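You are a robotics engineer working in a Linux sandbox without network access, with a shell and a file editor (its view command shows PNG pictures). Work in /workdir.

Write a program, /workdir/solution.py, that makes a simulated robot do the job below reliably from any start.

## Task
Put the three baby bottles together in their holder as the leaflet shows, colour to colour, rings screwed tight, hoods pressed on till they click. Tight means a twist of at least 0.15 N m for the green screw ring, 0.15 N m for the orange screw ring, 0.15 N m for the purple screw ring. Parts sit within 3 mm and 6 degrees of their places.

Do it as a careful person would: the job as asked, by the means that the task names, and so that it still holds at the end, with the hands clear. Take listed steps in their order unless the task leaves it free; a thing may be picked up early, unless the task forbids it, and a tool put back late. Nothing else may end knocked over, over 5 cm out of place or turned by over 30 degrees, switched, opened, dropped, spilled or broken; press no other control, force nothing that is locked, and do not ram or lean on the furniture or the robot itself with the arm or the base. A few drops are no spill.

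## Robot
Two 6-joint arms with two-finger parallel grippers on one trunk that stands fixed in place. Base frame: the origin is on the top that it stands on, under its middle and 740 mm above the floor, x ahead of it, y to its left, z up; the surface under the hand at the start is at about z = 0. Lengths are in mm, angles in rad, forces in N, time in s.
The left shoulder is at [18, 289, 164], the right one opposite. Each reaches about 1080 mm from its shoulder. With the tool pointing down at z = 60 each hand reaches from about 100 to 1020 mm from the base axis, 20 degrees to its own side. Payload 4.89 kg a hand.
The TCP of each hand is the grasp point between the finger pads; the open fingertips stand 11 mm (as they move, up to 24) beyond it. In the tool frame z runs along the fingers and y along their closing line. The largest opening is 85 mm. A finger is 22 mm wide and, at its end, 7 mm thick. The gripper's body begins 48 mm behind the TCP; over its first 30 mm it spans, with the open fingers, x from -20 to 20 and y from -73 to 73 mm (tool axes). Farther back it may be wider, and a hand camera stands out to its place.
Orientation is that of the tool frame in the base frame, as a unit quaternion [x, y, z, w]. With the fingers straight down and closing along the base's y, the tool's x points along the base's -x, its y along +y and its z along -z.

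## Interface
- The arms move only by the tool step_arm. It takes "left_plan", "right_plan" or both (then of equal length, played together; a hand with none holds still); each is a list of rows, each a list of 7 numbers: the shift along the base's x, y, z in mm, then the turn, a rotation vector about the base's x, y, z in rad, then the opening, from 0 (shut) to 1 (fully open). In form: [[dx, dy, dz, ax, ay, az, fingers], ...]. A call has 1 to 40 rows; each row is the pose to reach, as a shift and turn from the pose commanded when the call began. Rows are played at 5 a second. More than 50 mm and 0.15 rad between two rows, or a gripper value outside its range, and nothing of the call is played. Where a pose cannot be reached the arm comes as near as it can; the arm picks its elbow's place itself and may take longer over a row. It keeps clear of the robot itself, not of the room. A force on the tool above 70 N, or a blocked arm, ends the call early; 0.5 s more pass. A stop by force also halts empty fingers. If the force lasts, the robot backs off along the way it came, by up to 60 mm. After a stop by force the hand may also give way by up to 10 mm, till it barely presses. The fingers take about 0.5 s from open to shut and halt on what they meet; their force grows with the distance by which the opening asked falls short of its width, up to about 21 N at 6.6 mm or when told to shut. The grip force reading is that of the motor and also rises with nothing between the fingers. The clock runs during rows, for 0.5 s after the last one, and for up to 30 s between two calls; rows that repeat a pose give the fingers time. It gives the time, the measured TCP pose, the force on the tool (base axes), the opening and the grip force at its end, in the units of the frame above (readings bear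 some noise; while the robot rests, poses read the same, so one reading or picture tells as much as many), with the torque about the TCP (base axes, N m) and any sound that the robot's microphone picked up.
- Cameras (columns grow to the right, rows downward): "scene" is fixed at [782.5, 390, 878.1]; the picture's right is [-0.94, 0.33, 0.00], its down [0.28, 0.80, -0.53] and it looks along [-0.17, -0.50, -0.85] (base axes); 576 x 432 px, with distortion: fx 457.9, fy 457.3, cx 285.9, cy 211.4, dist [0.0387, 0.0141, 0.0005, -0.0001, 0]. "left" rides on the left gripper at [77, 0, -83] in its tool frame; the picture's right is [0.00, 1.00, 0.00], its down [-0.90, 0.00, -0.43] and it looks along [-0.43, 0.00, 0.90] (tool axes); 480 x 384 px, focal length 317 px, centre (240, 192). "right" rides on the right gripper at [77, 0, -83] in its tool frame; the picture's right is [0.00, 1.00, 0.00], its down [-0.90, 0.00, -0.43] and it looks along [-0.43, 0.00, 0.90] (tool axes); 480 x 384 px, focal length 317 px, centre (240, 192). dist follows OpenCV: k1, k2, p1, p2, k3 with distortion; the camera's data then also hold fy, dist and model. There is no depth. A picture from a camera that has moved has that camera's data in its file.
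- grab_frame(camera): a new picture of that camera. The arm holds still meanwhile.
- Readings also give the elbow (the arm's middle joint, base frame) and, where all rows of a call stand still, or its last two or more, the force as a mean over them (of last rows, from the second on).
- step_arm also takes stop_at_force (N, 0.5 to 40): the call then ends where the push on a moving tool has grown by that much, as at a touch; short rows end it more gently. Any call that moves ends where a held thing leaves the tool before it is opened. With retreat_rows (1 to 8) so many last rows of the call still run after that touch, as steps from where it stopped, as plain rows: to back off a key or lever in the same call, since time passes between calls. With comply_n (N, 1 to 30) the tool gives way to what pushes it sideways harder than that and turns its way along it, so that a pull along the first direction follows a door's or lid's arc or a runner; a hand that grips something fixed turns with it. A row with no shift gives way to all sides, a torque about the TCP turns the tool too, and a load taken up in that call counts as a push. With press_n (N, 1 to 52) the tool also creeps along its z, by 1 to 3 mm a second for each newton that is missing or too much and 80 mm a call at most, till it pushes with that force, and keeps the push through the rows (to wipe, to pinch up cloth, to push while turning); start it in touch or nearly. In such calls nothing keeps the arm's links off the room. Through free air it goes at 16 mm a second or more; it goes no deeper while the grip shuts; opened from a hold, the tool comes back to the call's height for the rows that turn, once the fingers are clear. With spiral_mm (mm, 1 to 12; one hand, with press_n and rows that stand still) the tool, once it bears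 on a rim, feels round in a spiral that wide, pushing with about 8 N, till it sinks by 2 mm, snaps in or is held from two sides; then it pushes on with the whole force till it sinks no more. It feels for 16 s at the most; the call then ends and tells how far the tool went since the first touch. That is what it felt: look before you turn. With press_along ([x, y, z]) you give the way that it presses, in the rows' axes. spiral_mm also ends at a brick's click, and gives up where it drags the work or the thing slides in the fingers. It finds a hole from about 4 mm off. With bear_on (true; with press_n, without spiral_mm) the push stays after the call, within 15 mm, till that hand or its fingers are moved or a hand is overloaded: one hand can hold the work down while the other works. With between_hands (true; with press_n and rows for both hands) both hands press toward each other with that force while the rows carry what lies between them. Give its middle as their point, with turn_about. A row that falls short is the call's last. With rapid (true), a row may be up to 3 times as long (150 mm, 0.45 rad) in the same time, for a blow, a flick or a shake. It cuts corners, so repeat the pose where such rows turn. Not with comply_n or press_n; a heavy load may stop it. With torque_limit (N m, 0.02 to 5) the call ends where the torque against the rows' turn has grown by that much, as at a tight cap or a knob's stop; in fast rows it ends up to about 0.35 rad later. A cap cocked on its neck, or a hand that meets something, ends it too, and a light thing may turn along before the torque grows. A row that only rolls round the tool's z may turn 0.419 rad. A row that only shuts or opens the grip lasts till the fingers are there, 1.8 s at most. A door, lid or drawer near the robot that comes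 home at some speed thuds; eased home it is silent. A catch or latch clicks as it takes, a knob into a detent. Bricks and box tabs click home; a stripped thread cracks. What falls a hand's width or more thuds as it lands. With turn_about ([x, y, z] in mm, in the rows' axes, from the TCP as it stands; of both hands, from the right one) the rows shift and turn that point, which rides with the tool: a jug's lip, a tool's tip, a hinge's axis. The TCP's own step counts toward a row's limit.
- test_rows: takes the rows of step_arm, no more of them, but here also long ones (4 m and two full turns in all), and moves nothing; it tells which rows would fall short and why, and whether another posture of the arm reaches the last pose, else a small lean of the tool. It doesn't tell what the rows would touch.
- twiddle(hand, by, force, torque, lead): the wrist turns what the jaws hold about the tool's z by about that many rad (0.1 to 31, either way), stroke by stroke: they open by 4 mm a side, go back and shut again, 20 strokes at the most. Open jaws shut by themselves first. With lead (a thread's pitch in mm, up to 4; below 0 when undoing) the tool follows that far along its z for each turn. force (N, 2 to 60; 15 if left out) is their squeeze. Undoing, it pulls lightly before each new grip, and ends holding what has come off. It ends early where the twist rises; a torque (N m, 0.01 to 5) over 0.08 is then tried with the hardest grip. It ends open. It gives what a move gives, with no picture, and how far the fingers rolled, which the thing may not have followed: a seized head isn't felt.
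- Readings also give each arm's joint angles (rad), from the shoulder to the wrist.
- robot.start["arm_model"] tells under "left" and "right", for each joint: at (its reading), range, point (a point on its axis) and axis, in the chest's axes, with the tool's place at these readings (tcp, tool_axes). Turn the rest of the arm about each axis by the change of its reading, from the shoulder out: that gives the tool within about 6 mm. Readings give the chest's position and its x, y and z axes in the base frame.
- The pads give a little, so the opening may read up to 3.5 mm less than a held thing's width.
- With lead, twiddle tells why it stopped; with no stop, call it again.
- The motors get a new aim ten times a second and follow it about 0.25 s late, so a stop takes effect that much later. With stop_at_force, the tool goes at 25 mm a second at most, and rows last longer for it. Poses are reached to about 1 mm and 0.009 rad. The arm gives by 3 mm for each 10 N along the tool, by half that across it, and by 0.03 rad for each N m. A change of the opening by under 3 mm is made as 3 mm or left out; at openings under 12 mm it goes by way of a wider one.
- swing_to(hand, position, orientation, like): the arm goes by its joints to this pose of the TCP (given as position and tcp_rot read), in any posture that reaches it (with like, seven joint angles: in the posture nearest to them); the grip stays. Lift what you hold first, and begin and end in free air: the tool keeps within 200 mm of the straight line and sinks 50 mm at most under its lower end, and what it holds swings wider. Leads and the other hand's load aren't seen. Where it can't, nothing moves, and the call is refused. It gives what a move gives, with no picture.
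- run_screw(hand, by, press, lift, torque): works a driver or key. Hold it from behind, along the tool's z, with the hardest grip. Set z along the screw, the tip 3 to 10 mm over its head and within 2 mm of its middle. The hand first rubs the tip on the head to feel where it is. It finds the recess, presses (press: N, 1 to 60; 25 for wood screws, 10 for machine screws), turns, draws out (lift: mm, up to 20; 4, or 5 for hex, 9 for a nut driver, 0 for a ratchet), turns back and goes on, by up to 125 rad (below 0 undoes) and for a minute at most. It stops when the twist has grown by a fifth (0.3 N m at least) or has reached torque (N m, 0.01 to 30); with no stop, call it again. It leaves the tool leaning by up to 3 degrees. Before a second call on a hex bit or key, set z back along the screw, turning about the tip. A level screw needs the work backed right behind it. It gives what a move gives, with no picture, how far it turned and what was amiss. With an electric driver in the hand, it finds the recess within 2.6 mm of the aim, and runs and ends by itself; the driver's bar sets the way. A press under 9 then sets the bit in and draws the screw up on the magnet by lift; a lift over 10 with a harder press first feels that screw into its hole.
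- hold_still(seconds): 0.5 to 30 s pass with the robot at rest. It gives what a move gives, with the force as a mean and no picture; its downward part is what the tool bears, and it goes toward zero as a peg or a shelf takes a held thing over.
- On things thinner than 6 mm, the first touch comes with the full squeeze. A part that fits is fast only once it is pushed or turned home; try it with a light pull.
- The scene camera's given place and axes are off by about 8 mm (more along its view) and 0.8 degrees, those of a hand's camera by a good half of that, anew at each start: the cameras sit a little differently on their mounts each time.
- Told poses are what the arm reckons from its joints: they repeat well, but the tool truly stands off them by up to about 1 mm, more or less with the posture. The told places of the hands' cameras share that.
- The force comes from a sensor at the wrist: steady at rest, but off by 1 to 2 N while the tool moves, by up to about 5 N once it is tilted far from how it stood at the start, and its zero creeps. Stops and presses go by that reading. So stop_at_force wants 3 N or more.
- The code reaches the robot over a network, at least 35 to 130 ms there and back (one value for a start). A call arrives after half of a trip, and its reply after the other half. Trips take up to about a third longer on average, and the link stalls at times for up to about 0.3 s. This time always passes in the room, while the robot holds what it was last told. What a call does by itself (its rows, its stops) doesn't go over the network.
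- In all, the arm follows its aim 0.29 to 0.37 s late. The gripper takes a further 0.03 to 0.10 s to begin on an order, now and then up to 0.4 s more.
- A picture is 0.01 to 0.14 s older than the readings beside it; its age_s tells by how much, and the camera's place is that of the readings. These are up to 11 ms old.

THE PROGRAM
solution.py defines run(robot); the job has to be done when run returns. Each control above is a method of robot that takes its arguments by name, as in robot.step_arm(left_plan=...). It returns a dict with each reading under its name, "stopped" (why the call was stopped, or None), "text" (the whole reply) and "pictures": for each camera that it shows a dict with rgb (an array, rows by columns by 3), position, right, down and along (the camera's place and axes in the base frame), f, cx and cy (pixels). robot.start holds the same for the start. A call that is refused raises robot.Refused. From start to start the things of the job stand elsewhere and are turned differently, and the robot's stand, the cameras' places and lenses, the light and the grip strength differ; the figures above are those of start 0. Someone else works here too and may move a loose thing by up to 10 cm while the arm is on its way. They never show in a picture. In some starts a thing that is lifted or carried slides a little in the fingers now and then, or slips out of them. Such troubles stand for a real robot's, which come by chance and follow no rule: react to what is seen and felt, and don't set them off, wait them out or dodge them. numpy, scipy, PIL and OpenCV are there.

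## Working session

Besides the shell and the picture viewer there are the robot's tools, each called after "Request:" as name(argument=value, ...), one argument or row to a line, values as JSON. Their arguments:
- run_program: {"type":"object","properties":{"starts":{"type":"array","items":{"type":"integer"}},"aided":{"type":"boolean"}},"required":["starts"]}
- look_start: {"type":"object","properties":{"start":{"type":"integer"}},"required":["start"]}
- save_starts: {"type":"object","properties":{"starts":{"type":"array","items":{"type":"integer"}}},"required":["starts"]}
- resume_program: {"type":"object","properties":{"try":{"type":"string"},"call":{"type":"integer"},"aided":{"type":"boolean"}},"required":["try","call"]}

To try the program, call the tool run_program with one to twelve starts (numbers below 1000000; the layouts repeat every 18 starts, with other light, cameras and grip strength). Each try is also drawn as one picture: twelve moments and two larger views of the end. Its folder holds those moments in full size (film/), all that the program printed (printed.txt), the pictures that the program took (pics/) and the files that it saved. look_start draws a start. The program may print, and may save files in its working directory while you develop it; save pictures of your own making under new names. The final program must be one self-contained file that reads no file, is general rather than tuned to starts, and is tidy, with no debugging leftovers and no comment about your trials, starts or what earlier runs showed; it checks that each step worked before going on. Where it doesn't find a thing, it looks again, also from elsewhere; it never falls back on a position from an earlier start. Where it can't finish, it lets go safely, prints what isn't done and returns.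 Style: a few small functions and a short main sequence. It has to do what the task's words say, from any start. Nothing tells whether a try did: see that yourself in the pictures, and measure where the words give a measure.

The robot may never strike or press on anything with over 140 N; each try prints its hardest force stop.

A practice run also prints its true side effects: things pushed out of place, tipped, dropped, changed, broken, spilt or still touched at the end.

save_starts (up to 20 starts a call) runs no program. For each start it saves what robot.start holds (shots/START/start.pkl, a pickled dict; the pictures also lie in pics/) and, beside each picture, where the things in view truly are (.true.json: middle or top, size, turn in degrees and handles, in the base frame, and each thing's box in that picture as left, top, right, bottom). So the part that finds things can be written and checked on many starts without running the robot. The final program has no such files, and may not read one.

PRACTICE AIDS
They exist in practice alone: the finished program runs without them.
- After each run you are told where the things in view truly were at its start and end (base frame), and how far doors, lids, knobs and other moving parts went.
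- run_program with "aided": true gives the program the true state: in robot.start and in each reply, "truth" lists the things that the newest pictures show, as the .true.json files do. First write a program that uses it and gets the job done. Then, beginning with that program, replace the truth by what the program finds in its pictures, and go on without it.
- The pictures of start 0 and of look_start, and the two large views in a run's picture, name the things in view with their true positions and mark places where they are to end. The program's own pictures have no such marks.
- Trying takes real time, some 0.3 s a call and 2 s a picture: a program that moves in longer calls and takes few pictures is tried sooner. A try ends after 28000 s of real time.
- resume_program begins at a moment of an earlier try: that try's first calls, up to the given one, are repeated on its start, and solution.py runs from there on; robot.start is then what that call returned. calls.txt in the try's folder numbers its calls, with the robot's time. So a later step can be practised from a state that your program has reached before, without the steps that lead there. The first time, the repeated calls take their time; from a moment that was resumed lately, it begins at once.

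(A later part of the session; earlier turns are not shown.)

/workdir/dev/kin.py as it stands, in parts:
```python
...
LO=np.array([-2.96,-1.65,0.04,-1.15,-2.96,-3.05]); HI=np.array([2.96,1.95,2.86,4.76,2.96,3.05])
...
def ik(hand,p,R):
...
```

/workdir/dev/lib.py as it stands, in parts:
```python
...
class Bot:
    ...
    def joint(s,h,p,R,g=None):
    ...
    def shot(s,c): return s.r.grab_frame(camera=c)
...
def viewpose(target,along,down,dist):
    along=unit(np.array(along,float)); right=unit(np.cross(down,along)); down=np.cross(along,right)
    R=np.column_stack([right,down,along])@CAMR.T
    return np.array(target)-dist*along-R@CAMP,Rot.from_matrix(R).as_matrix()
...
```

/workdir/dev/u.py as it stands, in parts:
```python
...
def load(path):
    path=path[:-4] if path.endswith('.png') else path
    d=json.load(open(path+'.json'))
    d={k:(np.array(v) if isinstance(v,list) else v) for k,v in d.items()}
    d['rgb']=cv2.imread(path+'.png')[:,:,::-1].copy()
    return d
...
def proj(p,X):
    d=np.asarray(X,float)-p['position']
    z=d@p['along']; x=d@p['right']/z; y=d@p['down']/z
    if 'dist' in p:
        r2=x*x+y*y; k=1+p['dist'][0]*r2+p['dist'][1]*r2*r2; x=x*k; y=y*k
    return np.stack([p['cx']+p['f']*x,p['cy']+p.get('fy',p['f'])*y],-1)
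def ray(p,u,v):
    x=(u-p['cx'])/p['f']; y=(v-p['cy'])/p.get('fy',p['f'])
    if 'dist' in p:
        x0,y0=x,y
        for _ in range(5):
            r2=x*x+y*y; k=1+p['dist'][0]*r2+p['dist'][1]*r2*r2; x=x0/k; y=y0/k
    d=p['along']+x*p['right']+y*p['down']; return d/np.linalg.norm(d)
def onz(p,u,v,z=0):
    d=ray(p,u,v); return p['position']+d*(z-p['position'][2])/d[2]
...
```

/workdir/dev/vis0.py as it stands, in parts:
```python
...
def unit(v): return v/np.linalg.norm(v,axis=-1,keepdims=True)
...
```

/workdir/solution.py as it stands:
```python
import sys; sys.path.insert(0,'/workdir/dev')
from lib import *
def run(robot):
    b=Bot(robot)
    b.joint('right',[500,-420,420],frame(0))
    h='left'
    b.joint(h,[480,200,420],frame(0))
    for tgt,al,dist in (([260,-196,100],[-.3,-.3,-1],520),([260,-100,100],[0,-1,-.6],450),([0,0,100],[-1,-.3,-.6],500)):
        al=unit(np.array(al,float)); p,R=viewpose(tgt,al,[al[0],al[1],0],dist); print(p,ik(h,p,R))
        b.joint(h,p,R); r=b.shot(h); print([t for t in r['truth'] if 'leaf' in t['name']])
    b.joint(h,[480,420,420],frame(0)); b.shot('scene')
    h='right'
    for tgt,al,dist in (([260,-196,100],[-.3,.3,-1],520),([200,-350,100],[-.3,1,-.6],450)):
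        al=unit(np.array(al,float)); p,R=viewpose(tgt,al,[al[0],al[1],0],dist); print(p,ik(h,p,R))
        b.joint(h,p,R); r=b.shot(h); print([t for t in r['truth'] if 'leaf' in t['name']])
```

```bash
cd /workdir; cat dev/vis0.py; cat tmp/mont.py; cat tmp/p.sh; ls start0 start0/pics shots/1 shots/1/pics
```

```text
import numpy as np, cv2
from scipy.spatial.transform import Rotation as Rot
from scipy.optimize import least_squares
def unit(v): return v/np.linalg.norm(v,axis=-1,keepdims=True)
PAINT={'green':((-.42,-.08),(-.8,-.45),.09),'orange':((.22,-.25),(.5,-.7),.07),'purple':((.05,.6),(.3,1.),.1),'blue':((-.36,.44),(-.55,.58),.06),'grey':((-.12,.2),(-.2,.32),.05),'teat':((0,-.1),(.06,-.22),.03),'table':((-.02,.04),(.04,-.02),.03)}
class View:
    def __init__(s,pic,hand):
        s.hand=hand; s.rgb=pic['rgb']; s.C0=np.array(pic['position']); s.R0=np.column_stack([pic['right'],pic['down'],pic['along']])
        s.f=pic['f']; s.c=np.array([pic['cx'],pic['cy']]); s.mount(np.zeros(6))
        s.lab=cv2.GaussianBlur(cv2.cvtColor(s.rgb.astype(np.float32)/255,cv2.COLOR_RGB2Lab),(0,0),0.7)
        s.free=np.full(s.rgb.shape[:2],1,np.uint8)
        s.free[:3]=0;s.free[-3:]=0;s.free[:,:3]=0;s.free[:,-3:]=0
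        l=np.log(cv2.GaussianBlur(s.rgb.astype(np.float32),(0,0),0.7)+8); ch=np.stack([l[...,0]-l[...,1],l[...,2]-l[...,1]],-1)
        tab=np.array([.21,-.34]); c=ch[::4,::4].reshape(-1,2)
        for r in (.15,.08,.05): tab=np.median(c[np.linalg.norm(c-tab,axis=1)<r],0)
        ch=ch-tab; E={}
        for k,(a,b,w) in PAINT.items():
            a=np.array(a);d=np.array(b)-a; t=np.clip((ch-a)@d/(d@d),0,1); E[k]=1/(1+((ch-a-t[...,None]*d)**2).sum(-1)/w**2)**3
        tot=sum(E.values()); s.paint={k:(e/tot).astype(np.float32) for k,e in E.items()}
    def mount(s,m): s.C=s.C0+s.R0@m[:3]; s.R=s.R0@Rot.from_rotvec(m[3:6]/200).as_matrix(); s.k=1+(m[6]/200 if len(m)>6 else 0)
    def px(s,P):
        d=(P-s.C)@s.R; return s.c-0.5+s.k*s.f*d[...,:2]/d[...,2:]
def at(img,uv):
    m=uv.reshape(-1,uv.shape[-2],2).astype(np.float32)
    return cv2.remap(img,m,None,cv2.INTER_LINEAR).reshape(uv.shape[:-1]+img.shape[2:])
def raster(prof):
    m=np.zeros((600,200),np.uint8); cv2.fillPoly(m,[np.round(np.array(prof)*4*8).astype(np.int32)],1,shift=3)
    return cv2.erode(m,np.ones((5,5),np.uint8))
def points(prof,idx,t,phi):
    prof=np.asarray(prof); rz=prof[idx]+(prof[np.minimum(idx+1,len(prof)-1)]-prof[idx])*t[:,None]
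    return np.column_stack([rz[:,0]*np.cos(phi),rz[:,0]*np.sin(phi),rz[:,1]])
def blocked(ras,P,eye,sg=1):
    Q=P[:,None]+sg*unit(eye-P)[:,None]*np.arange(1,130,1.)[:,None]
    r=(np.hypot(Q[...,0],Q[...,1])*4+.5).astype(int); z=(Q[...,2]*4+.5).astype(int)
    return (ras[np.clip(z,0,599),np.clip(r,0,199)]*(z>=0)).any(1)
def contour(prof,creases,eye,step=2.0):
    prof=np.asarray(prof,float); d=np.diff(prof,axis=0); L=np.hypot(*d.T); n=np.column_stack([d[:,1],-d[:,0]])/L[:,None]
    rho,az=np.hypot(*eye[:2]),np.arctan2(eye[1],eye[0]); out=[]
    face=lambda k,i,phi: n[k,0]*(rho*np.cos(phi-az)-prof[i,0])+n[k,1]*(eye[2]-prof[i,1])>0
    for i in range(1,len(prof)-1):
        phi=np.linspace(0,2*np.pi,int(2*np.pi*prof[i,0]/step)+1,endpoint=False)
        a,b=face(i-1,i,phi),face(i,i,phi)
        keep=(a|b) if i in creases else (a!=b)
        out+= [(i,0,p,0) for p in phi[keep]]
    for i in range(len(d)):
        if abs(n[i,0])<1e-3: continue
        c=(prof[i,0]-n[i,1]*(eye[2]-prof[i,1])/n[i,0])/rho
        if abs(c)<1:
            m=int(L[i]/step)+1
            out+=[(i,(k+.5)/m,az+s*np.arccos(c),1) for k in range(m) for s in (1,-1)]
    o=np.array(out); idx=o[:,0].astype(int); t=o[:,1]; phi=o[:,2]; gen=o[:,3]>0
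    P=points(prof,idx,t,phi)
    T=np.where(gen[:,None],points(prof,idx,t+.01,phi)-P,points(prof,idx,t,phi+.01)-P)
    nn=np.where(gen[:,None],n[idx],n[idx]+n[idx-1]); N=np.column_stack([nn[:,0]*np.cos(phi),nn[:,0]*np.sin(phi),nn[:,1]])
    D=unit(np.cross(T,eye-P)); D*=np.sign((D*N).sum(1)+1e-9)[:,None]
    ras=raster(prof); ok=~blocked(ras,P,eye); Q=P+1.2*D
    outer=~blocked(ras,Q,eye)&~blocked(ras,Q,eye,-1)
    return idx[ok],t[ok],phi[ok],P[ok],D[ok],outer[ok]
def edges(v,P,D,reach,outer,col):
    uv=v.px(P); t=unit(v.px(P+0.1*unit(np.cross(D,P-v.C)))-uv); n=np.column_stack([-t[:,1],t[:,0]]); n*=np.sign((n*(v.px(P+.1*D)-uv)).sum(1))[:,None]
    s=np.arange(-reach-1,reach+1.01,.5)
    g=uv[:,None]+n[:,None]*s[:,None]
    c=(at(v.lab,g)+at(v.lab,g+t[:,None])+at(v.lab,g-t[:,None]))/3
    m=np.linalg.norm(c[:,2:]-c[:,:-2],axis=-1); s=s[1:-1]
    pk=(m[:,1:-1]>=m[:,2:])&(m[:,1:-1]>m[:,:-2])
    if col:
        g2=g[:,2:-2]; pol=at(v.paint[col],g2-1.5*n[:,None])-at(v.paint[col],g2+1.5*n[:,None])
        pk&=np.where(outer[:,None],pol>.25,reach<2.5)
    k=np.argmax(pk*np.sqrt(m[:,1:-1])*np.exp(-(s[1:-1]/reach)**2),1)+1; i=np.arange(len(P))
    a,b,c=m[i,k-1],m[i,k],m[i,k+1]
    off=s[k]+0.25*(c-a)/np.maximum(2*b-a-c,1e-6)
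    ok=pk[i,k-1]&(b>1.2)&(at(v.free,g).min(1)>0)
    return uv+n*off[:,None],n,ok*np.minimum(b/4,1)
def pose(p,axis=(0,0,1)):
    a=unit(np.array(axis,float)); x=unit(np.cross([0.01,1,0.02] if abs(a[1])<.9 else [1,0,0],a)); return np.array(p,float),np.column_stack([x,np.cross(a,x),a])
def joint_fit(build,x0,sig,reaches=(6,4,3,2,1.5,1.5),verbose=True):
    """build(x)-> list of (view, mount, prof, creases, p, R)"""
    x=np.array(x0,float); x0=x.copy()
    for reach in reaches:
        obs=[]
        for v,m,prof,cr,col,p,R in build(x):
            v.mount(m); idx,t,phi,P,T,gen=contour(prof,cr,(v.C-p)@R)
            e,n,w=edges(v,P@R.T+p,T@R.T,reach,gen,col); obs.append((idx,t,phi,e,n,w))
        def res(x):
            r=[]
            for (v,m,prof,cr,col,p,R),(idx,t,phi,e,n,w) in zip(build(x),obs):
                v.mount(m); r.append(w*((v.px(points(prof,idx,t,phi)@R.T+p)-e)*n).sum(1))
            return np.concatenate(r+[(x-x0)/sig*1.0])
        r=res(x); J=np.column_stack([(res(x+d)-r)/.01 for d in np.eye(len(x))*.01]); dx=0*x
        for _ in range(12):
            w=1/np.sqrt(1+((r+J@dx)/(reach/4))**2); w[-len(x):]=1
            dx=-np.linalg.lstsq(J*w[:,None],r*w,rcond=None)[0]
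        x=x+dx
        r=res(x)[:-len(x)]; w=np.concatenate([o[5] for o in obs])
        if verbose: print(reach,'med',np.median(np.abs(r[w>.5])).round(3),(w>.5).mean().round(2))
    return x
def draw(items,sc=4):
    out=[]
    for v,m,prof,cr,col,p,R in items:
        v.mount(m); P=contour(prof,cr,(v.C-p)@R)[3]; uv=v.px(P@R.T+p)
        c=(uv.min(0)+uv.max(0))/2; r=(uv.max(0)-uv.min(0)).max()/2+8; sc=190/r
        A=np.array([[sc,0,190-c[0]*sc],[0,sc,190-c[1]*sc]])
        im=cv2.warpAffine(v.rgb[:,:,::-1],A,(380,380),flags=cv2.INTER_CUBIC)
        for q in (uv-c)*sc+190: cv2.circle(im,(int(round(q[0])),int(round(q[1]))),1,(0,0,255),-1)
        out.append(im)
    while len(out)%5: out.append(out[0]*0)
    return np.vstack([np.hstack(out[i:i+5]) for i in range(0,len(out),5)])
import sys, cv2, numpy as np
# usage: mont.py out cols scale [rot] files...
out=sys.argv[1]; cols=int(sys.argv[2]); sc=float(sys.argv[3]); fs=sys.argv[4:]
rot=False
if fs[0]=='rot': rot=True; fs=fs[1:]
ims=[]
for f in fs:
    im=cv2.imread(f)
    if rot: im=im[::-1,::-1].copy()
    im=cv2.resize(im,None,fx=sc,fy=sc,interpolation=cv2.INTER_CUBIC if sc>1 else cv2.INTER_AREA)
    cv2.putText(im,f.split('/')[-1][:-4],(3,14),0,0.5,(0,0,255),1)
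    ims.append(im)
H=max(i.shape[0] for i in ims); W=max(i.shape[1] for i in ims)
ims=[cv2.copyMakeBorder(i,0,H-i.shape[0],0,W-i.shape[1],0) for i in ims]
while len(ims)%cols: ims.append(np.zeros_like(ims[0]))
cv2.imwrite(out,np.vstack([np.hstack(ims[i:i+cols]) for i in range(0,len(ims),cols)]))
#!/bin/bash
grep -v '^STOP' $1/printed.txt | sed -e 's/the commanded pose is.*//' | cut -c1-${2:-260}
shots/1:
pics
start.pkl

shots/1/pics:
000_left.json
000_left.png
000_left.true.json
000_right.json
000_right.png
000_right.true.json
000_scene.json
000_scene.png
000_scene.true.json

start0:
pics

start0/pics:
000_left.json
000_left.png
000_right.json
000_right.png
000_scene.json
000_scene.png
```

View /workdir/start0/pics/000_scene.png

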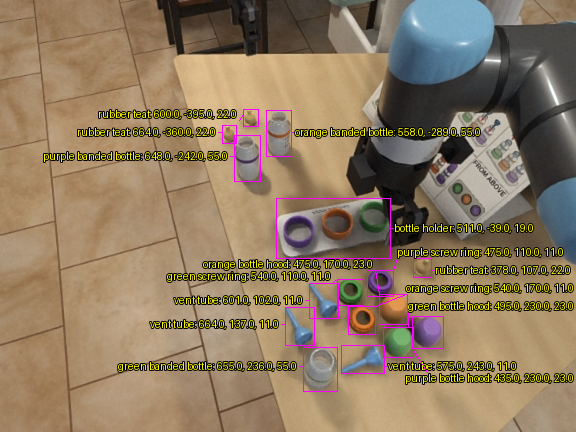

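```bash
cd /workdir; python - <<'E'
s=open('solution.py').read()
s=s.replace(",([200,-350,100],[-.3,1,-.6],450))",",([200,-350,100],[-.7,.7,-.8],450))")
s=s.replace("b.joint(h,p,R); r=b.shot(h); print([t for t in r['truth'] if 'leaf' in t['name']])","b.joint(h,p,R); r=b.shot(h); print([t for t in r['truth'] if 'leaf' in t['name']])")
open('solution.py','w').write(s)
import sys; sys.path.insert(0,'dev')
from lib import *
for h,L in (('left',(([260,-196,100],[-.3,-.3,-1],520),([260,-100,100],[0,-1,-.6],450),([0,0,100],[-1,-.3,-.6],500))),('right',(([260,-196,100],[-.3,.3,-1],520),([200,-350,100],[-.7,.7,-.8],450)))):
  for tgt,al,dist in L:
    al=unit(np.array(al,float)); p,R=viewpose(tgt,al,[al[0],al[1],0],dist); q=ik(h,p,R); print(h,p,q,np.all(q>LO),np.all(q<HI))
E
```

```text
left [ 351.784 -104.216  492.406] [ 0.856  0.319  0.812  1.128  1.614 -1.5  ] True True
left [260.    175.834 304.881] [-0.122 -0.794  2.23   1.355  0.99  -1.717] True True
left [309.368  92.811 324.569] [ 0.362 -0.05   1.663  1.112  1.218 -2.579] True True
right [ 351.784 -287.784  492.406] [ 0.02  -0.395  1.504  1.139  1.602 -2.337] True True
right [ 373.047 -523.047  341.185] [-0.749 -0.184  1.702  1.072  1.555 -3.109] False True
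```

```bash
cd /workdir; sed -i 's/\[-.7,.7,-.8\]/[-.5,.9,-.8]/; s/(\[200,-350,100\],\[-.5,.9,-.8\],450)/([230,-330,100],[0.1,1,-.8],420)/' solution.py; python - <<'E'
import sys; sys.path.insert(0,'dev')
from lib import *
for h,L in (('right',(([230,-330,100],[0.1,1,-.8],420),([230,-330,100],[-.3,.3,-.8],420))),):
  for tgt,al,dist in L:
    al=unit(np.array(al,float)); p,R=viewpose(tgt,al,[al[0],al[1],0],dist); q=ik(h,p,R); print(h,p,q,np.all(q>LO),np.all(q<HI))
E
tail -5 solution.py
```

```text
right [ 207.809 -551.915  320.693] [-1.557 -0.592  1.996  0.953  1.521 -3.04 ] True True
right [ 312.247 -412.247  391.402] [-0.541 -0.623  1.861  1.196  1.56  -2.897] True True
    b.joint(h,[480,420,420],frame(0)); b.shot('scene')
    h='right'
    for tgt,al,dist in (([260,-196,100],[-.3,.3,-1],520),([230,-330,100],[0.1,1,-.8],420)):
        al=unit(np.array(al,float)); p,R=viewpose(tgt,al,[al[0],al[1],0],dist); print(p,ik(h,p,R))
        b.joint(h,p,R); r=b.shot(h); print([t for t in r['truth'] if 'leaf' in t['name']])
```

Request:
run_program(
  starts=[1],
  aided=true,
)

```text
start 1: the program ran to its end; ended at 27 s after 15 calls; force stops 0; side effects: none; picture: runs/010_start1/film.png
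truly, at the start (base frame, mm): bottle holder middle [499.0, -111.0, 19.0], turned -110.0 degrees; green banded bottle middle [651.0, 253.0, 55.0], turned -178.0 degrees; vent tube middle [670.0, 91.0, 11.0], turned 51.0 degrees; rubber teat middle [669.0, -328.0, 22.0], turned -155.0 degrees; orange banded bottle middle [665.0, -255.0, 55.0], turned 90.0 degrees; vent tube middle [613.0, 137.0, 11.0], turned 141.0 degrees; rubber teat middle [588.0, -328.0, 22.0], turned -167.0 degrees; purple banded bottle middle [666.0, -409.0, 55.0], turned -67.0 degrees; vent tube middle [573.0, 243.0, 11.0], turned -129.0 degrees; rubber teat middle [462.0, 106.0, 22.0], turned 16.0 degrees; green screw ring middle [540.0, 110.0, 11.0], turned -180.0 degrees; green bottle hood middle [495.0, 230.0, 23.0], turned 90.0 degrees; orange screw ring middle [540.0, 170.0, 11.0], turned 90.0 degrees; orange bottle hood middle [475.0, 170.0, 23.0], turned 90.0 degrees; purple screw ring middle [381.0, 117.0, 11.0], turned 121.0 degrees; purple bottle hood middle [435.0, 230.0, 23.0], turned 0.0 degrees
truly, at the end (base frame, mm): bottle holder middle [499.0, -111.0, 19.0], turned -110.0 degrees; green banded bottle middle [651.0, 253.0, 55.0], turned -178.0 degrees; vent tube middle [670.0, 91.0, 11.0], turned 51.0 degrees; rubber teat middle [669.0, -328.0, 22.0], turned -155.0 degrees; orange banded bottle middle [665.0, -255.0, 55.0], turned 90.0 degrees; vent tube middle [613.0, 137.0, 11.0], turned 141.0 degrees; rubber teat middle [588.0, -328.0, 22.0], turned -167.0 degrees; purple banded bottle middle [666.0, -409.0, 55.0], turned -67.0 degrees; vent tube middle [573.0, 243.0, 11.0], turned -129.0 degrees; rubber teat middle [462.0, 106.0, 22.0], turned 16.0 degrees; green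 screw ring middle [540.0, 110.0, 11.0], turned -180.0 degrees; green bottle hood middle [495.0, 230.0, 23.0], turned 90.0 degrees; orange screw ring middle [540.0, 170.0, 11.0], turned 90.0 degrees; orange bottle hood middle [475.0, 170.0, 23.0], turned 90.0 degrees; purple screw ring middle [381.0, 117.0, 11.0], turned 121.0 degrees; purple bottle hood middle [435.0, 230.0, 23.0], turned 0.0 degrees
[ 351.784 -104.216  492.406] [ 0.856  0.319  0.812  1.128  1.614 -1.5  ]
[]
[260.    175.834 304.881] [-0.122 -0.794  2.23   1.355  0.99  -1.717]
[]
[309.368  92.811 324.569] [ 0.362 -0.05   1.663  1.112  1.218 -2.579]
[]
[ 351.784 -287.784  492.406] [ 0.02  -0.395  1.504  1.139  1.602 -2.337]
[]
[ 207.809 -551.915  320.693] [-1.557 -0.592  1.996  0.953  1.521 -3.04 ]
[]
```

```bash
cd /workdir; ls runs/010_start1/pics; python tmp/mont.py tmp/a.png 3 1.0 runs/010_start1/pics/*.png; grep -h -o '"name": "[^"]*"' runs/010_start1/pics/*.true.json shots/*/pics/*.true.json | sort | uniq -c
```

```text
000_left.json
000_left.png
000_right.json
000_right.png
000_scene.json
000_scene.png
005_left.json
005_left.png
007_left.json
007_left.png
010_left.json
010_left.png
014_scene.json
014_scene.png
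016_right.json
016_right.png
019_right.json
019_right.png
     54 "name": "bottle holder"
     54 "name": "green banded bottle"
     54 "name": "green bottle hood"
     54 "name": "green screw ring"
     54 "name": "orange banded bottle"
     54 "name": "orange bottle hood"
     54 "name": "orange screw ring"
     54 "name": "purple banded bottle"
     54 "name": "purple bottle hood"
     54 "name": "purple screw ring"
    162 "name": "rubber teat"
    162 "name": "vent tube"grep: runs/010_start1/pics/*.true.json: No such file or directory
```

View /workdir/tmp/a.png

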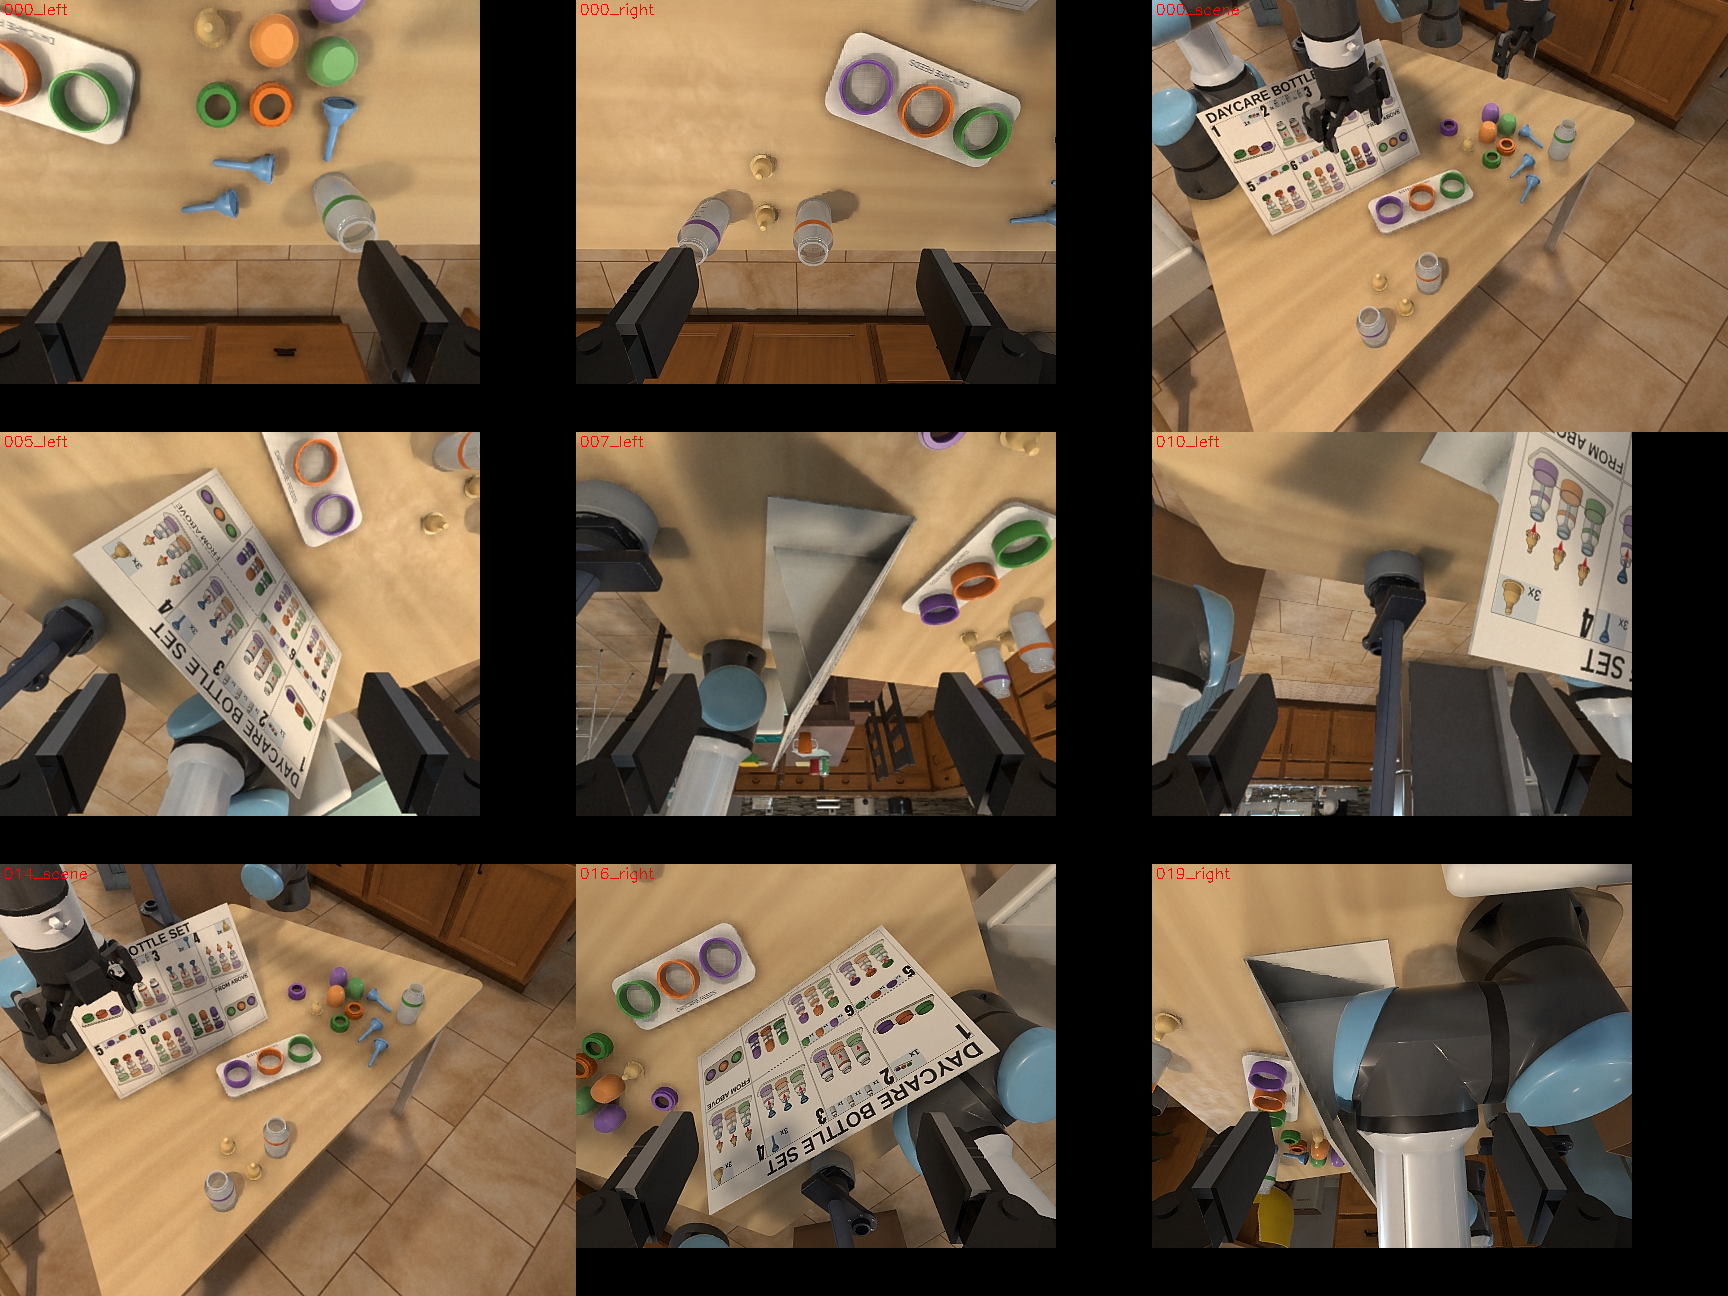

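```bash
cd /workdir; cat > tmp/leaf.py <<'E'
import sys; sys.path.insert(0,'dev')
from u import *
np.set_printoptions(precision=1,suppress=True)
P={k:load(f'runs/010_start1/pics/{k}') for k in ['005_left','007_left','010_left','016_right','019_right','014_scene']}
def tri(obs):
    A=0;b=0
    for k,u,v in obs:
        d=ray(P[k],u,v); M=np.eye(3)-np.outer(d,d); A=A+M; b=b+M@P[k]['position']
    X=np.linalg.solve(A,b); return X,[np.round(proj(P[k],X)-(u,v),1) for k,u,v in obs]
fl=tri([('005_left',217,35),('016_right',121,192),('007_left',338,85)]);print(fl)
tl=tri([('005_left',73,119),('016_right',133,350),('007_left',197,337),('010_left',318,218)]);print(tl)
trr=tri([('005_left',298,364),('016_right',423,177)]);print(trr)
fr=tri([('016_right',307,62),('019_right',91,96),('005_left',341,223)]);print(fr)
print('w',np.linalg.norm(fl[0]-fr[0]),np.linalg.norm(tl[0]-trr[0]),'h',np.linalg.norm(fl[0]-tl[0]),np.linalg.norm(fr[0]-trr[0]), tl[0]-fl[0],trr[0]-fr[0])
print('base back left',onz(P['007_left'],192,64,2),onz(P['010_left'],269,29,2),'right',onz(P['019_right'],236,76,2))
print('mast base',onz(P['005_left'],70,190,40),onz(P['010_left'],242,140,40))
E
python tmp/leaf.py
```

```text
(array([394.8,  -1.6,  -7.6]), [array([-1.3,  2. ]), array([ 0.7, -0.2]), array([ 3.9, -0.6])])
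(array([244.7,  19.7, 275.9]), [array([-2.9,  8. ]), array([-1.6,  9.3]), array([ 24. , -34.9]), array([ 2.7, 24.9])])
(array([ 175.2, -398.3,  253.9]), [array([ 0.9, -1.5]), array([1.6, 1.6])])
(array([ 348.5, -424.3,   36.1]), [array([ -4.8, -17.7]), array([46.9, 14.4]), array([15.4,  2.2])])
w 427.49859594177025 424.2600304895217 h 321.4780094029121 279.55865576838363 [-150.1   21.3  283.5] [-173.3   26.1  217.8]
base back left [201.6  36.2   2. ] [209.4  27.8   2. ] right [ 224.6 -438.8    2. ]
mast base [21.1 11.  40. ] [53.  13.1 40. ]
```

```bash
cd /workdir; python tmp/mont.py tmp/a.png 4 0.75 shots/{0,2,3,4,5,6,7,8,9,10,11,12}/pics/000_scene.png; python tmp/mont.py tmp/b.png 3 0.75 shots/{13,14,15,16,17}/pics/000_scene.png
```

```text
(no output)
```

View /workdir/tmp/a.png

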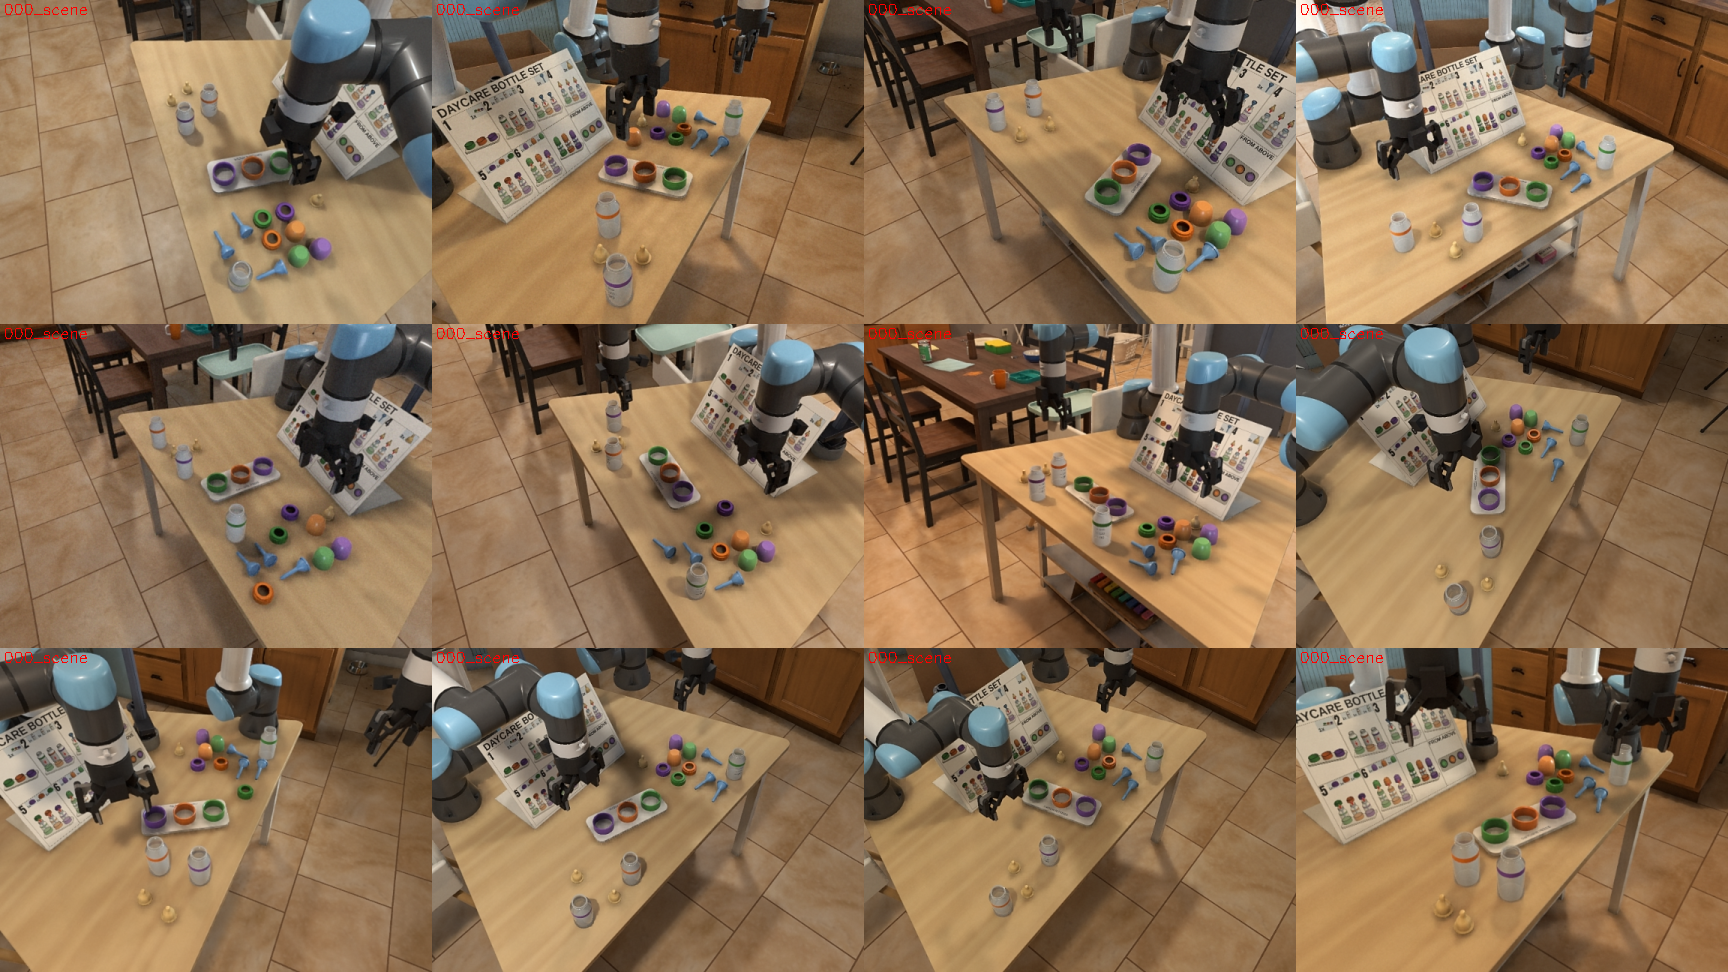

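```bash
cd /workdir; python tmp/mont.py tmp/a.png 2 2.0 runs/010_start1/pics/{005_left,016_right,007_left,019_right}.png
```

```text
(no output)
```

View /workdir/tmp/a.png

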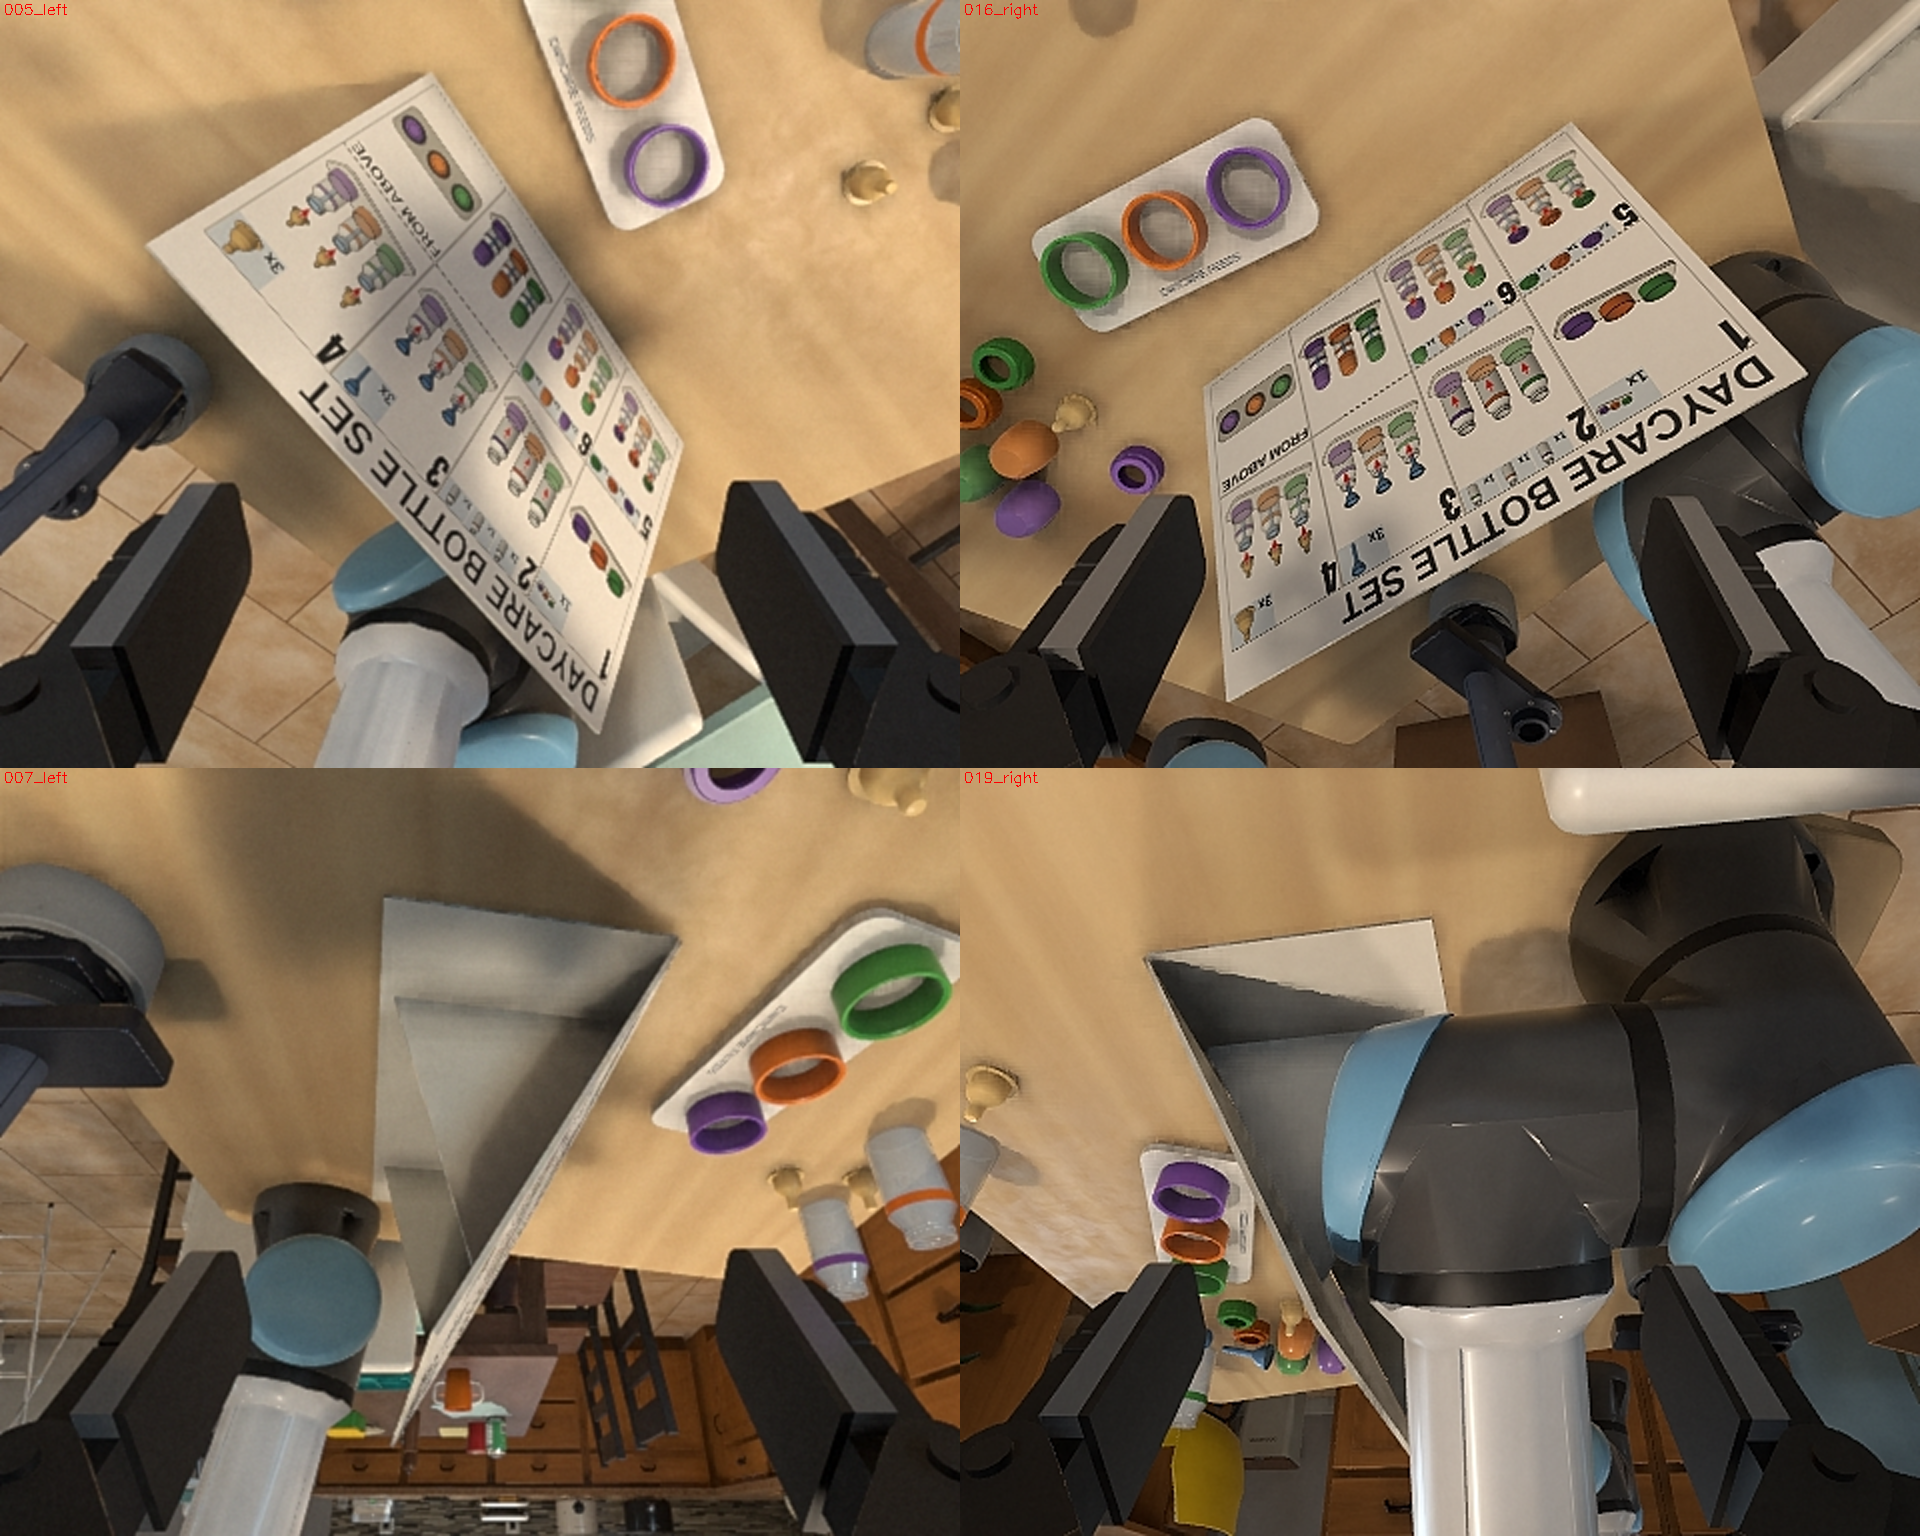

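```bash
cd /workdir; cat > tmp/leaf.py <<'E'
import sys; sys.path.insert(0,'dev')
from u import *
from scipy.optimize import least_squares
np.set_printoptions(precision=1,suppress=True)
P={k:load(f'runs/010_start1/pics/{k}') for k in ['005_left','007_left','010_left','016_right','019_right','014_scene']}
obs=[('005_left','fl',431,72),('005_left','tl',146,245),('005_left','tr',597,734),('005_left','fr',683,440),
('016_right','fl',244,386),('016_right','tl',267,700),('016_right','tr',847,376),('016_right','fr',611,122),
('007_left','fl',682,172),('007_left','bl',385,130),('019_right','fr',186,190),('019_right','br',472,150),('010_left','tl',636,436),('010_left','bl',538,58)]
def pts(x):
    cx,cy,a,W,H,le,D=x; n=np.array([np.cos(a),np.sin(a),0]); t=np.array([-n[1],n[0],0]); c=np.array([cx,cy,1.])
    up=H*(np.cos(le)*np.array([0,0,1])-np.sin(le)*n)
    return dict(fl=c+t*W/2,fr=c-t*W/2,tl=c+t*W/2+up,tr=c-t*W/2+up,bl=c+t*W/2-D*n,br=c-t*W/2-D*n)
f=lambda x:np.concatenate([proj(P[k],pts(x)[n])-np.array([u,v])/2 for k,n,u,v in obs])
r=least_squares(f,[350,-210,-.2,420,297,.45,180],loss='soft_l1'); print(np.round(r.x,3).tolist(),np.degrees(r.x[[2,5]])); print(f(r.x).reshape(-1,2)); print(pts(r.x))
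E
python tmp/leaf.py
```

```text
[361.159, -210.414, -0.158, 423.124, 300.282, 0.533, 188.116] [-9.1 30.6]
[[-0.4  0.8]
 [ 2.1 -0.2]
 [ 0.6 -2.7]
 [-0.4  1.6]
 [-1.7  0.6]
 [ 0.8  0.3]
 [ 0.6 -6.8]
 [-1.4 -3.8]
 [ 1.8  2.8]
 [ 6.2  4.1]
 [66.8  0.7]
 [64.8 28.2]
 [-5.   1.8]
 [-0.6 -0.1]]
{'fl': array([394.5,  -1.5,   1. ]), 'fr': array([ 327.8, -419.3,    1. ]), 'tl': array([243.8,  22.6, 259.6]), 'tr': array([ 177. , -395.2,  259.6]), 'bl': array([208.8,  28.2,   1. ]), 'br': array([ 142. , -389.7,    1. ])}
```

```bash
cd /workdir; ls runs/007_start1 runs/009_start1; sed -n 50,75p runs/007_start1/calls.txt | cut -c1-200; tail -30 runs/009_start1/calls.txt | cut -c1-200; tmp/p.sh runs/009_start1 | tail -50
```

```text
runs/007_start1:
calls.txt
film
film.png
pics
printed.txt
solution.py

runs/009_start1:
calls.txt
film
film.png
printed.txt
solution.py
50 65.5 s grab_frame
51 68.1 s step_arm
52 69.2 s step_arm
53 69.2 s grab_frame
54 71.0 s step_arm
55 71.0 s grab_frame
56 73.5 s step_arm
57 73.5 s grab_frame
58 74.9 s step_arm
59 76.2 s step_arm
60 77.5 s step_arm
61 78.9 s step_arm
62 80.2 s step_arm
63 81.7 s step_arm
64 83.0 s step_arm
65 84.4 s step_arm
66 85.7 s step_arm
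67 87.0 s step_arm
68 88.3 s step_arm
69 89.6 s step_arm
81 112.4 s step_arm
82 113.7 s step_arm
83 115.0 s step_arm
84 116.3 s step_arm
85 117.7 s step_arm
86 119.0 s step_arm
87 120.5 s step_arm
88 124.9 s step_arm
89 129.4 s step_arm
90 131.2 s step_arm
91 132.9 s step_arm
92 135.3 s step_arm
93 137.0 s step_arm
94 139.3 s step_arm
95 141.0 s step_arm
96 143.3 s step_arm
97 145.0 s step_arm
98 147.3 s step_arm
99 149.1 s step_arm
100 151.4 s step_arm
101 153.1 s step_arm
102 155.4 s step_arm
103 157.2 s step_arm
104 159.5 s step_arm
105 161.2 s step_arm
106 163.5 s step_arm
107 165.2 s step_arm
108 167.5 s step_arm
109 169.2 s step_arm
110 171.8 s step_arm
turn6 [531.1, -33.3, 134.6] F [0.2, 0.9, 6.6] M [-0.01, 0.2, 0.02] [(67.0, 172.0), (125.0, -42.0), (19.0, -110.0)] None []
turn6 [530.9, -33.4, 134.4] F [0.2, 0.0, 5.0] M [0.05, 0.13, 0.02] [(67.0, 171.0), (125.0, -64.0), (19.0, -110.0)] None []
turn6 [530.7, -33.3, 134.2] F [0.5, 0.1, 4.6] M [0.02, 0.15, 0.01] [(67.0, 171.0), (124.0, -87.0), (19.0, -110.0)] None []
turn6 [530.9, -33.5, 133.9] F [0.4, 0.4, 7.0] M [0.02, 0.22, 0.02] [(67.0, 170.0), (124.0, -109.0), (19.0, -110.0)] None []
turn6 [530.9, -33.6, 133.7] F [0.3, -0.7, 5.5] M [0.14, 0.17, 0.01] [(67.0, 170.0), (124.0, -131.0), (19.0, -110.0)] None []
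turn6 [530.7, -33.4, 133.5] F [0.4, -0.6, 5.0] M [-0.04, 0.05, 0.02] [(67.0, 170.0), (124.0, -153.0), (19.0, -110.0)] None []
turn6 [530.7, -33.4, 133.2] F [0.7, 0.0, 5.2] M [-0.13, 0.1, 0.01] [(67.0, 169.0), (123.0, -176.0), (19.0, -110.0)] None []
turn6 [530.8, -33.2, 132.9] F [0.6, 0.0, 4.0] M [-0.11, 0.1, 0.0] [(67.0, 169.0), (123.0, 162.0), (19.0, -110.0)] None []
turn6 [530.8, -33.2, 132.6] F [0.5, -0.6, 4.1] M [-0.01, 0.08, 0.03] [(67.0, 169.0), (123.0, 139.0), (19.0, -110.0)] None []
turn6 [530.9, -33.4, 132.4] F [-0.3, 0.4, 4.4] M [0.03, 0.18, 0.03] [(67.0, 169.0), (123.0, 117.0), (19.0, -110.0)] None []
turn6 [531.0, -33.6, 132.3] F [-0.9, 0.7, 6.9] M [0.05, 0.13, 0.03] [(67.0, 168.0), (122.0, 95.0), (19.0, -110.0)] None []
turn6 [530.8, -33.3, 132.1] F [-0.1, -1.1, 4.2] M [0.05, 0.0, 0.01] [(67.0, 168.0), (122.0, 72.0), (19.0, -110.0)] None []
turn6 [530.9, -33.1, 131.9] F [0.7, -0.5, 5.1] M [-0.03, 0.11, 0.01] [(67.0, 167.0), (122.0, 50.0), (19.0, -110.0)] None []
turn6 [531.6, -33.4, 129.8] F [1.1, 0.9, 5.1] M [-0.05, -0.06, 0.02] [(67.0, 160.0), (122.0, 27.0), (19.0, -110.0)] None []
turn6 [531.7, -33.4, 129.6] F [0.7, -0.1, 7.1] M [-0.25, 0.01, 0.02] [(67.0, 152.0), (122.0, 4.0), (19.0, -110.0)] None []
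turn15 [532.1, -33.7, 129.3] F [0.1, 0.6, 14.6] M [-0.13, 0.07, 0.07] [(67.0, 143.0), (121.0, -18.0), (19.0, -110.0)] None []
turn15 [532.3, -33.7, 129.1] F [-0.8, 0.0, 15.9] M [0.02, 0.14, 0.07] [(67.0, 122.0), (121.0, -41.0), (19.0, -110.0)] None []
turn25 [532.2, -33.6, 127.8] F [-2.0, 0.9, 24.0] M [-0.02, 0.17, 0.09] [(67.0, 103.0), (121.0, -62.0), (19.0, -110.0)] None []
turn25 [532.2, -34.0, 127.0] F [-0.5, -0.5, 22.6] M [0.08, 0.05, 0.14] [(67.0, 81.0), (121.0, -84.0), (19.0, -110.0)] None []
turn35 [532.8, -34.1, 118.5] F [-0.1, 1.4, 34.2] M [0.14, 0.28, 0.15] [(67.0, 66.0), (121.0, -100.0), (19.0, -110.0)] None []
turn35 [532.6, -34.2, 118.0] F [-1.0, 0.3, 36.7] M [0.06, 0.18, 0.18] [(67.0, 44.0), (121.0, -121.0), (19.0, -110.0)] None []
turn45 [532.6, -34.3, 117.9] F [-4.4, 1.4, 45.3] M [-0.04, 0.39, 0.3] [(67.0, 22.0), (121.0, -143.0), (19.0, -110.0)] None []
turn45 [532.0, -34.8, 117.7] F [-3.1, 0.2, 45.3] M [-0.01, 0.59, 0.32] [(67.0, -1.0), (121.0, -164.0), (19.0, -110.0)] None []
time_s: 171.8
left_position: [532.0, -34.8, 117.7]
left_tcp_rot: [0.695, 0.719, 0.0, 0.002]
left_ft_force: [-3.1, 0.2, 45.3]
left_moment: [-0.01, 0.59, 0.32]
left_finger_gap: 48.0
left_grasp_force: 40.4
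left_joint angles: [0.56, 0.475, 0.0, 1.583, 2.061, 1.569, -0.977]
left_elbow: [220.9, 311.2, 541.9]
right_position: [499.5, -420.0, 380.6]
right_tcp_rot: [0.0, 1.0, 0.0, 0.001]
right_ft_force: [0.1, 0.2, 0.4]
right_moment: [-0.03, 0.03, 0.03]
right_finger_gap: 85.2
right_grasp_force: 0.0
right_joint angles: [-0.311, -0.169, 0.0, 1.639, 1.471, 1.571, -0.311]
right_elbow: [-6.0, -392.1, 582.9]
left joints allow a turn about the tool's z of: [1.92, -4.014]
chest position: [-0.2, 0.1, 163.9]
chest axes: [[1.0, 0.0, 0.0008], [0.0, 1.0, -0.0001], [-0.0008, 0.0001, 1.0]]
```

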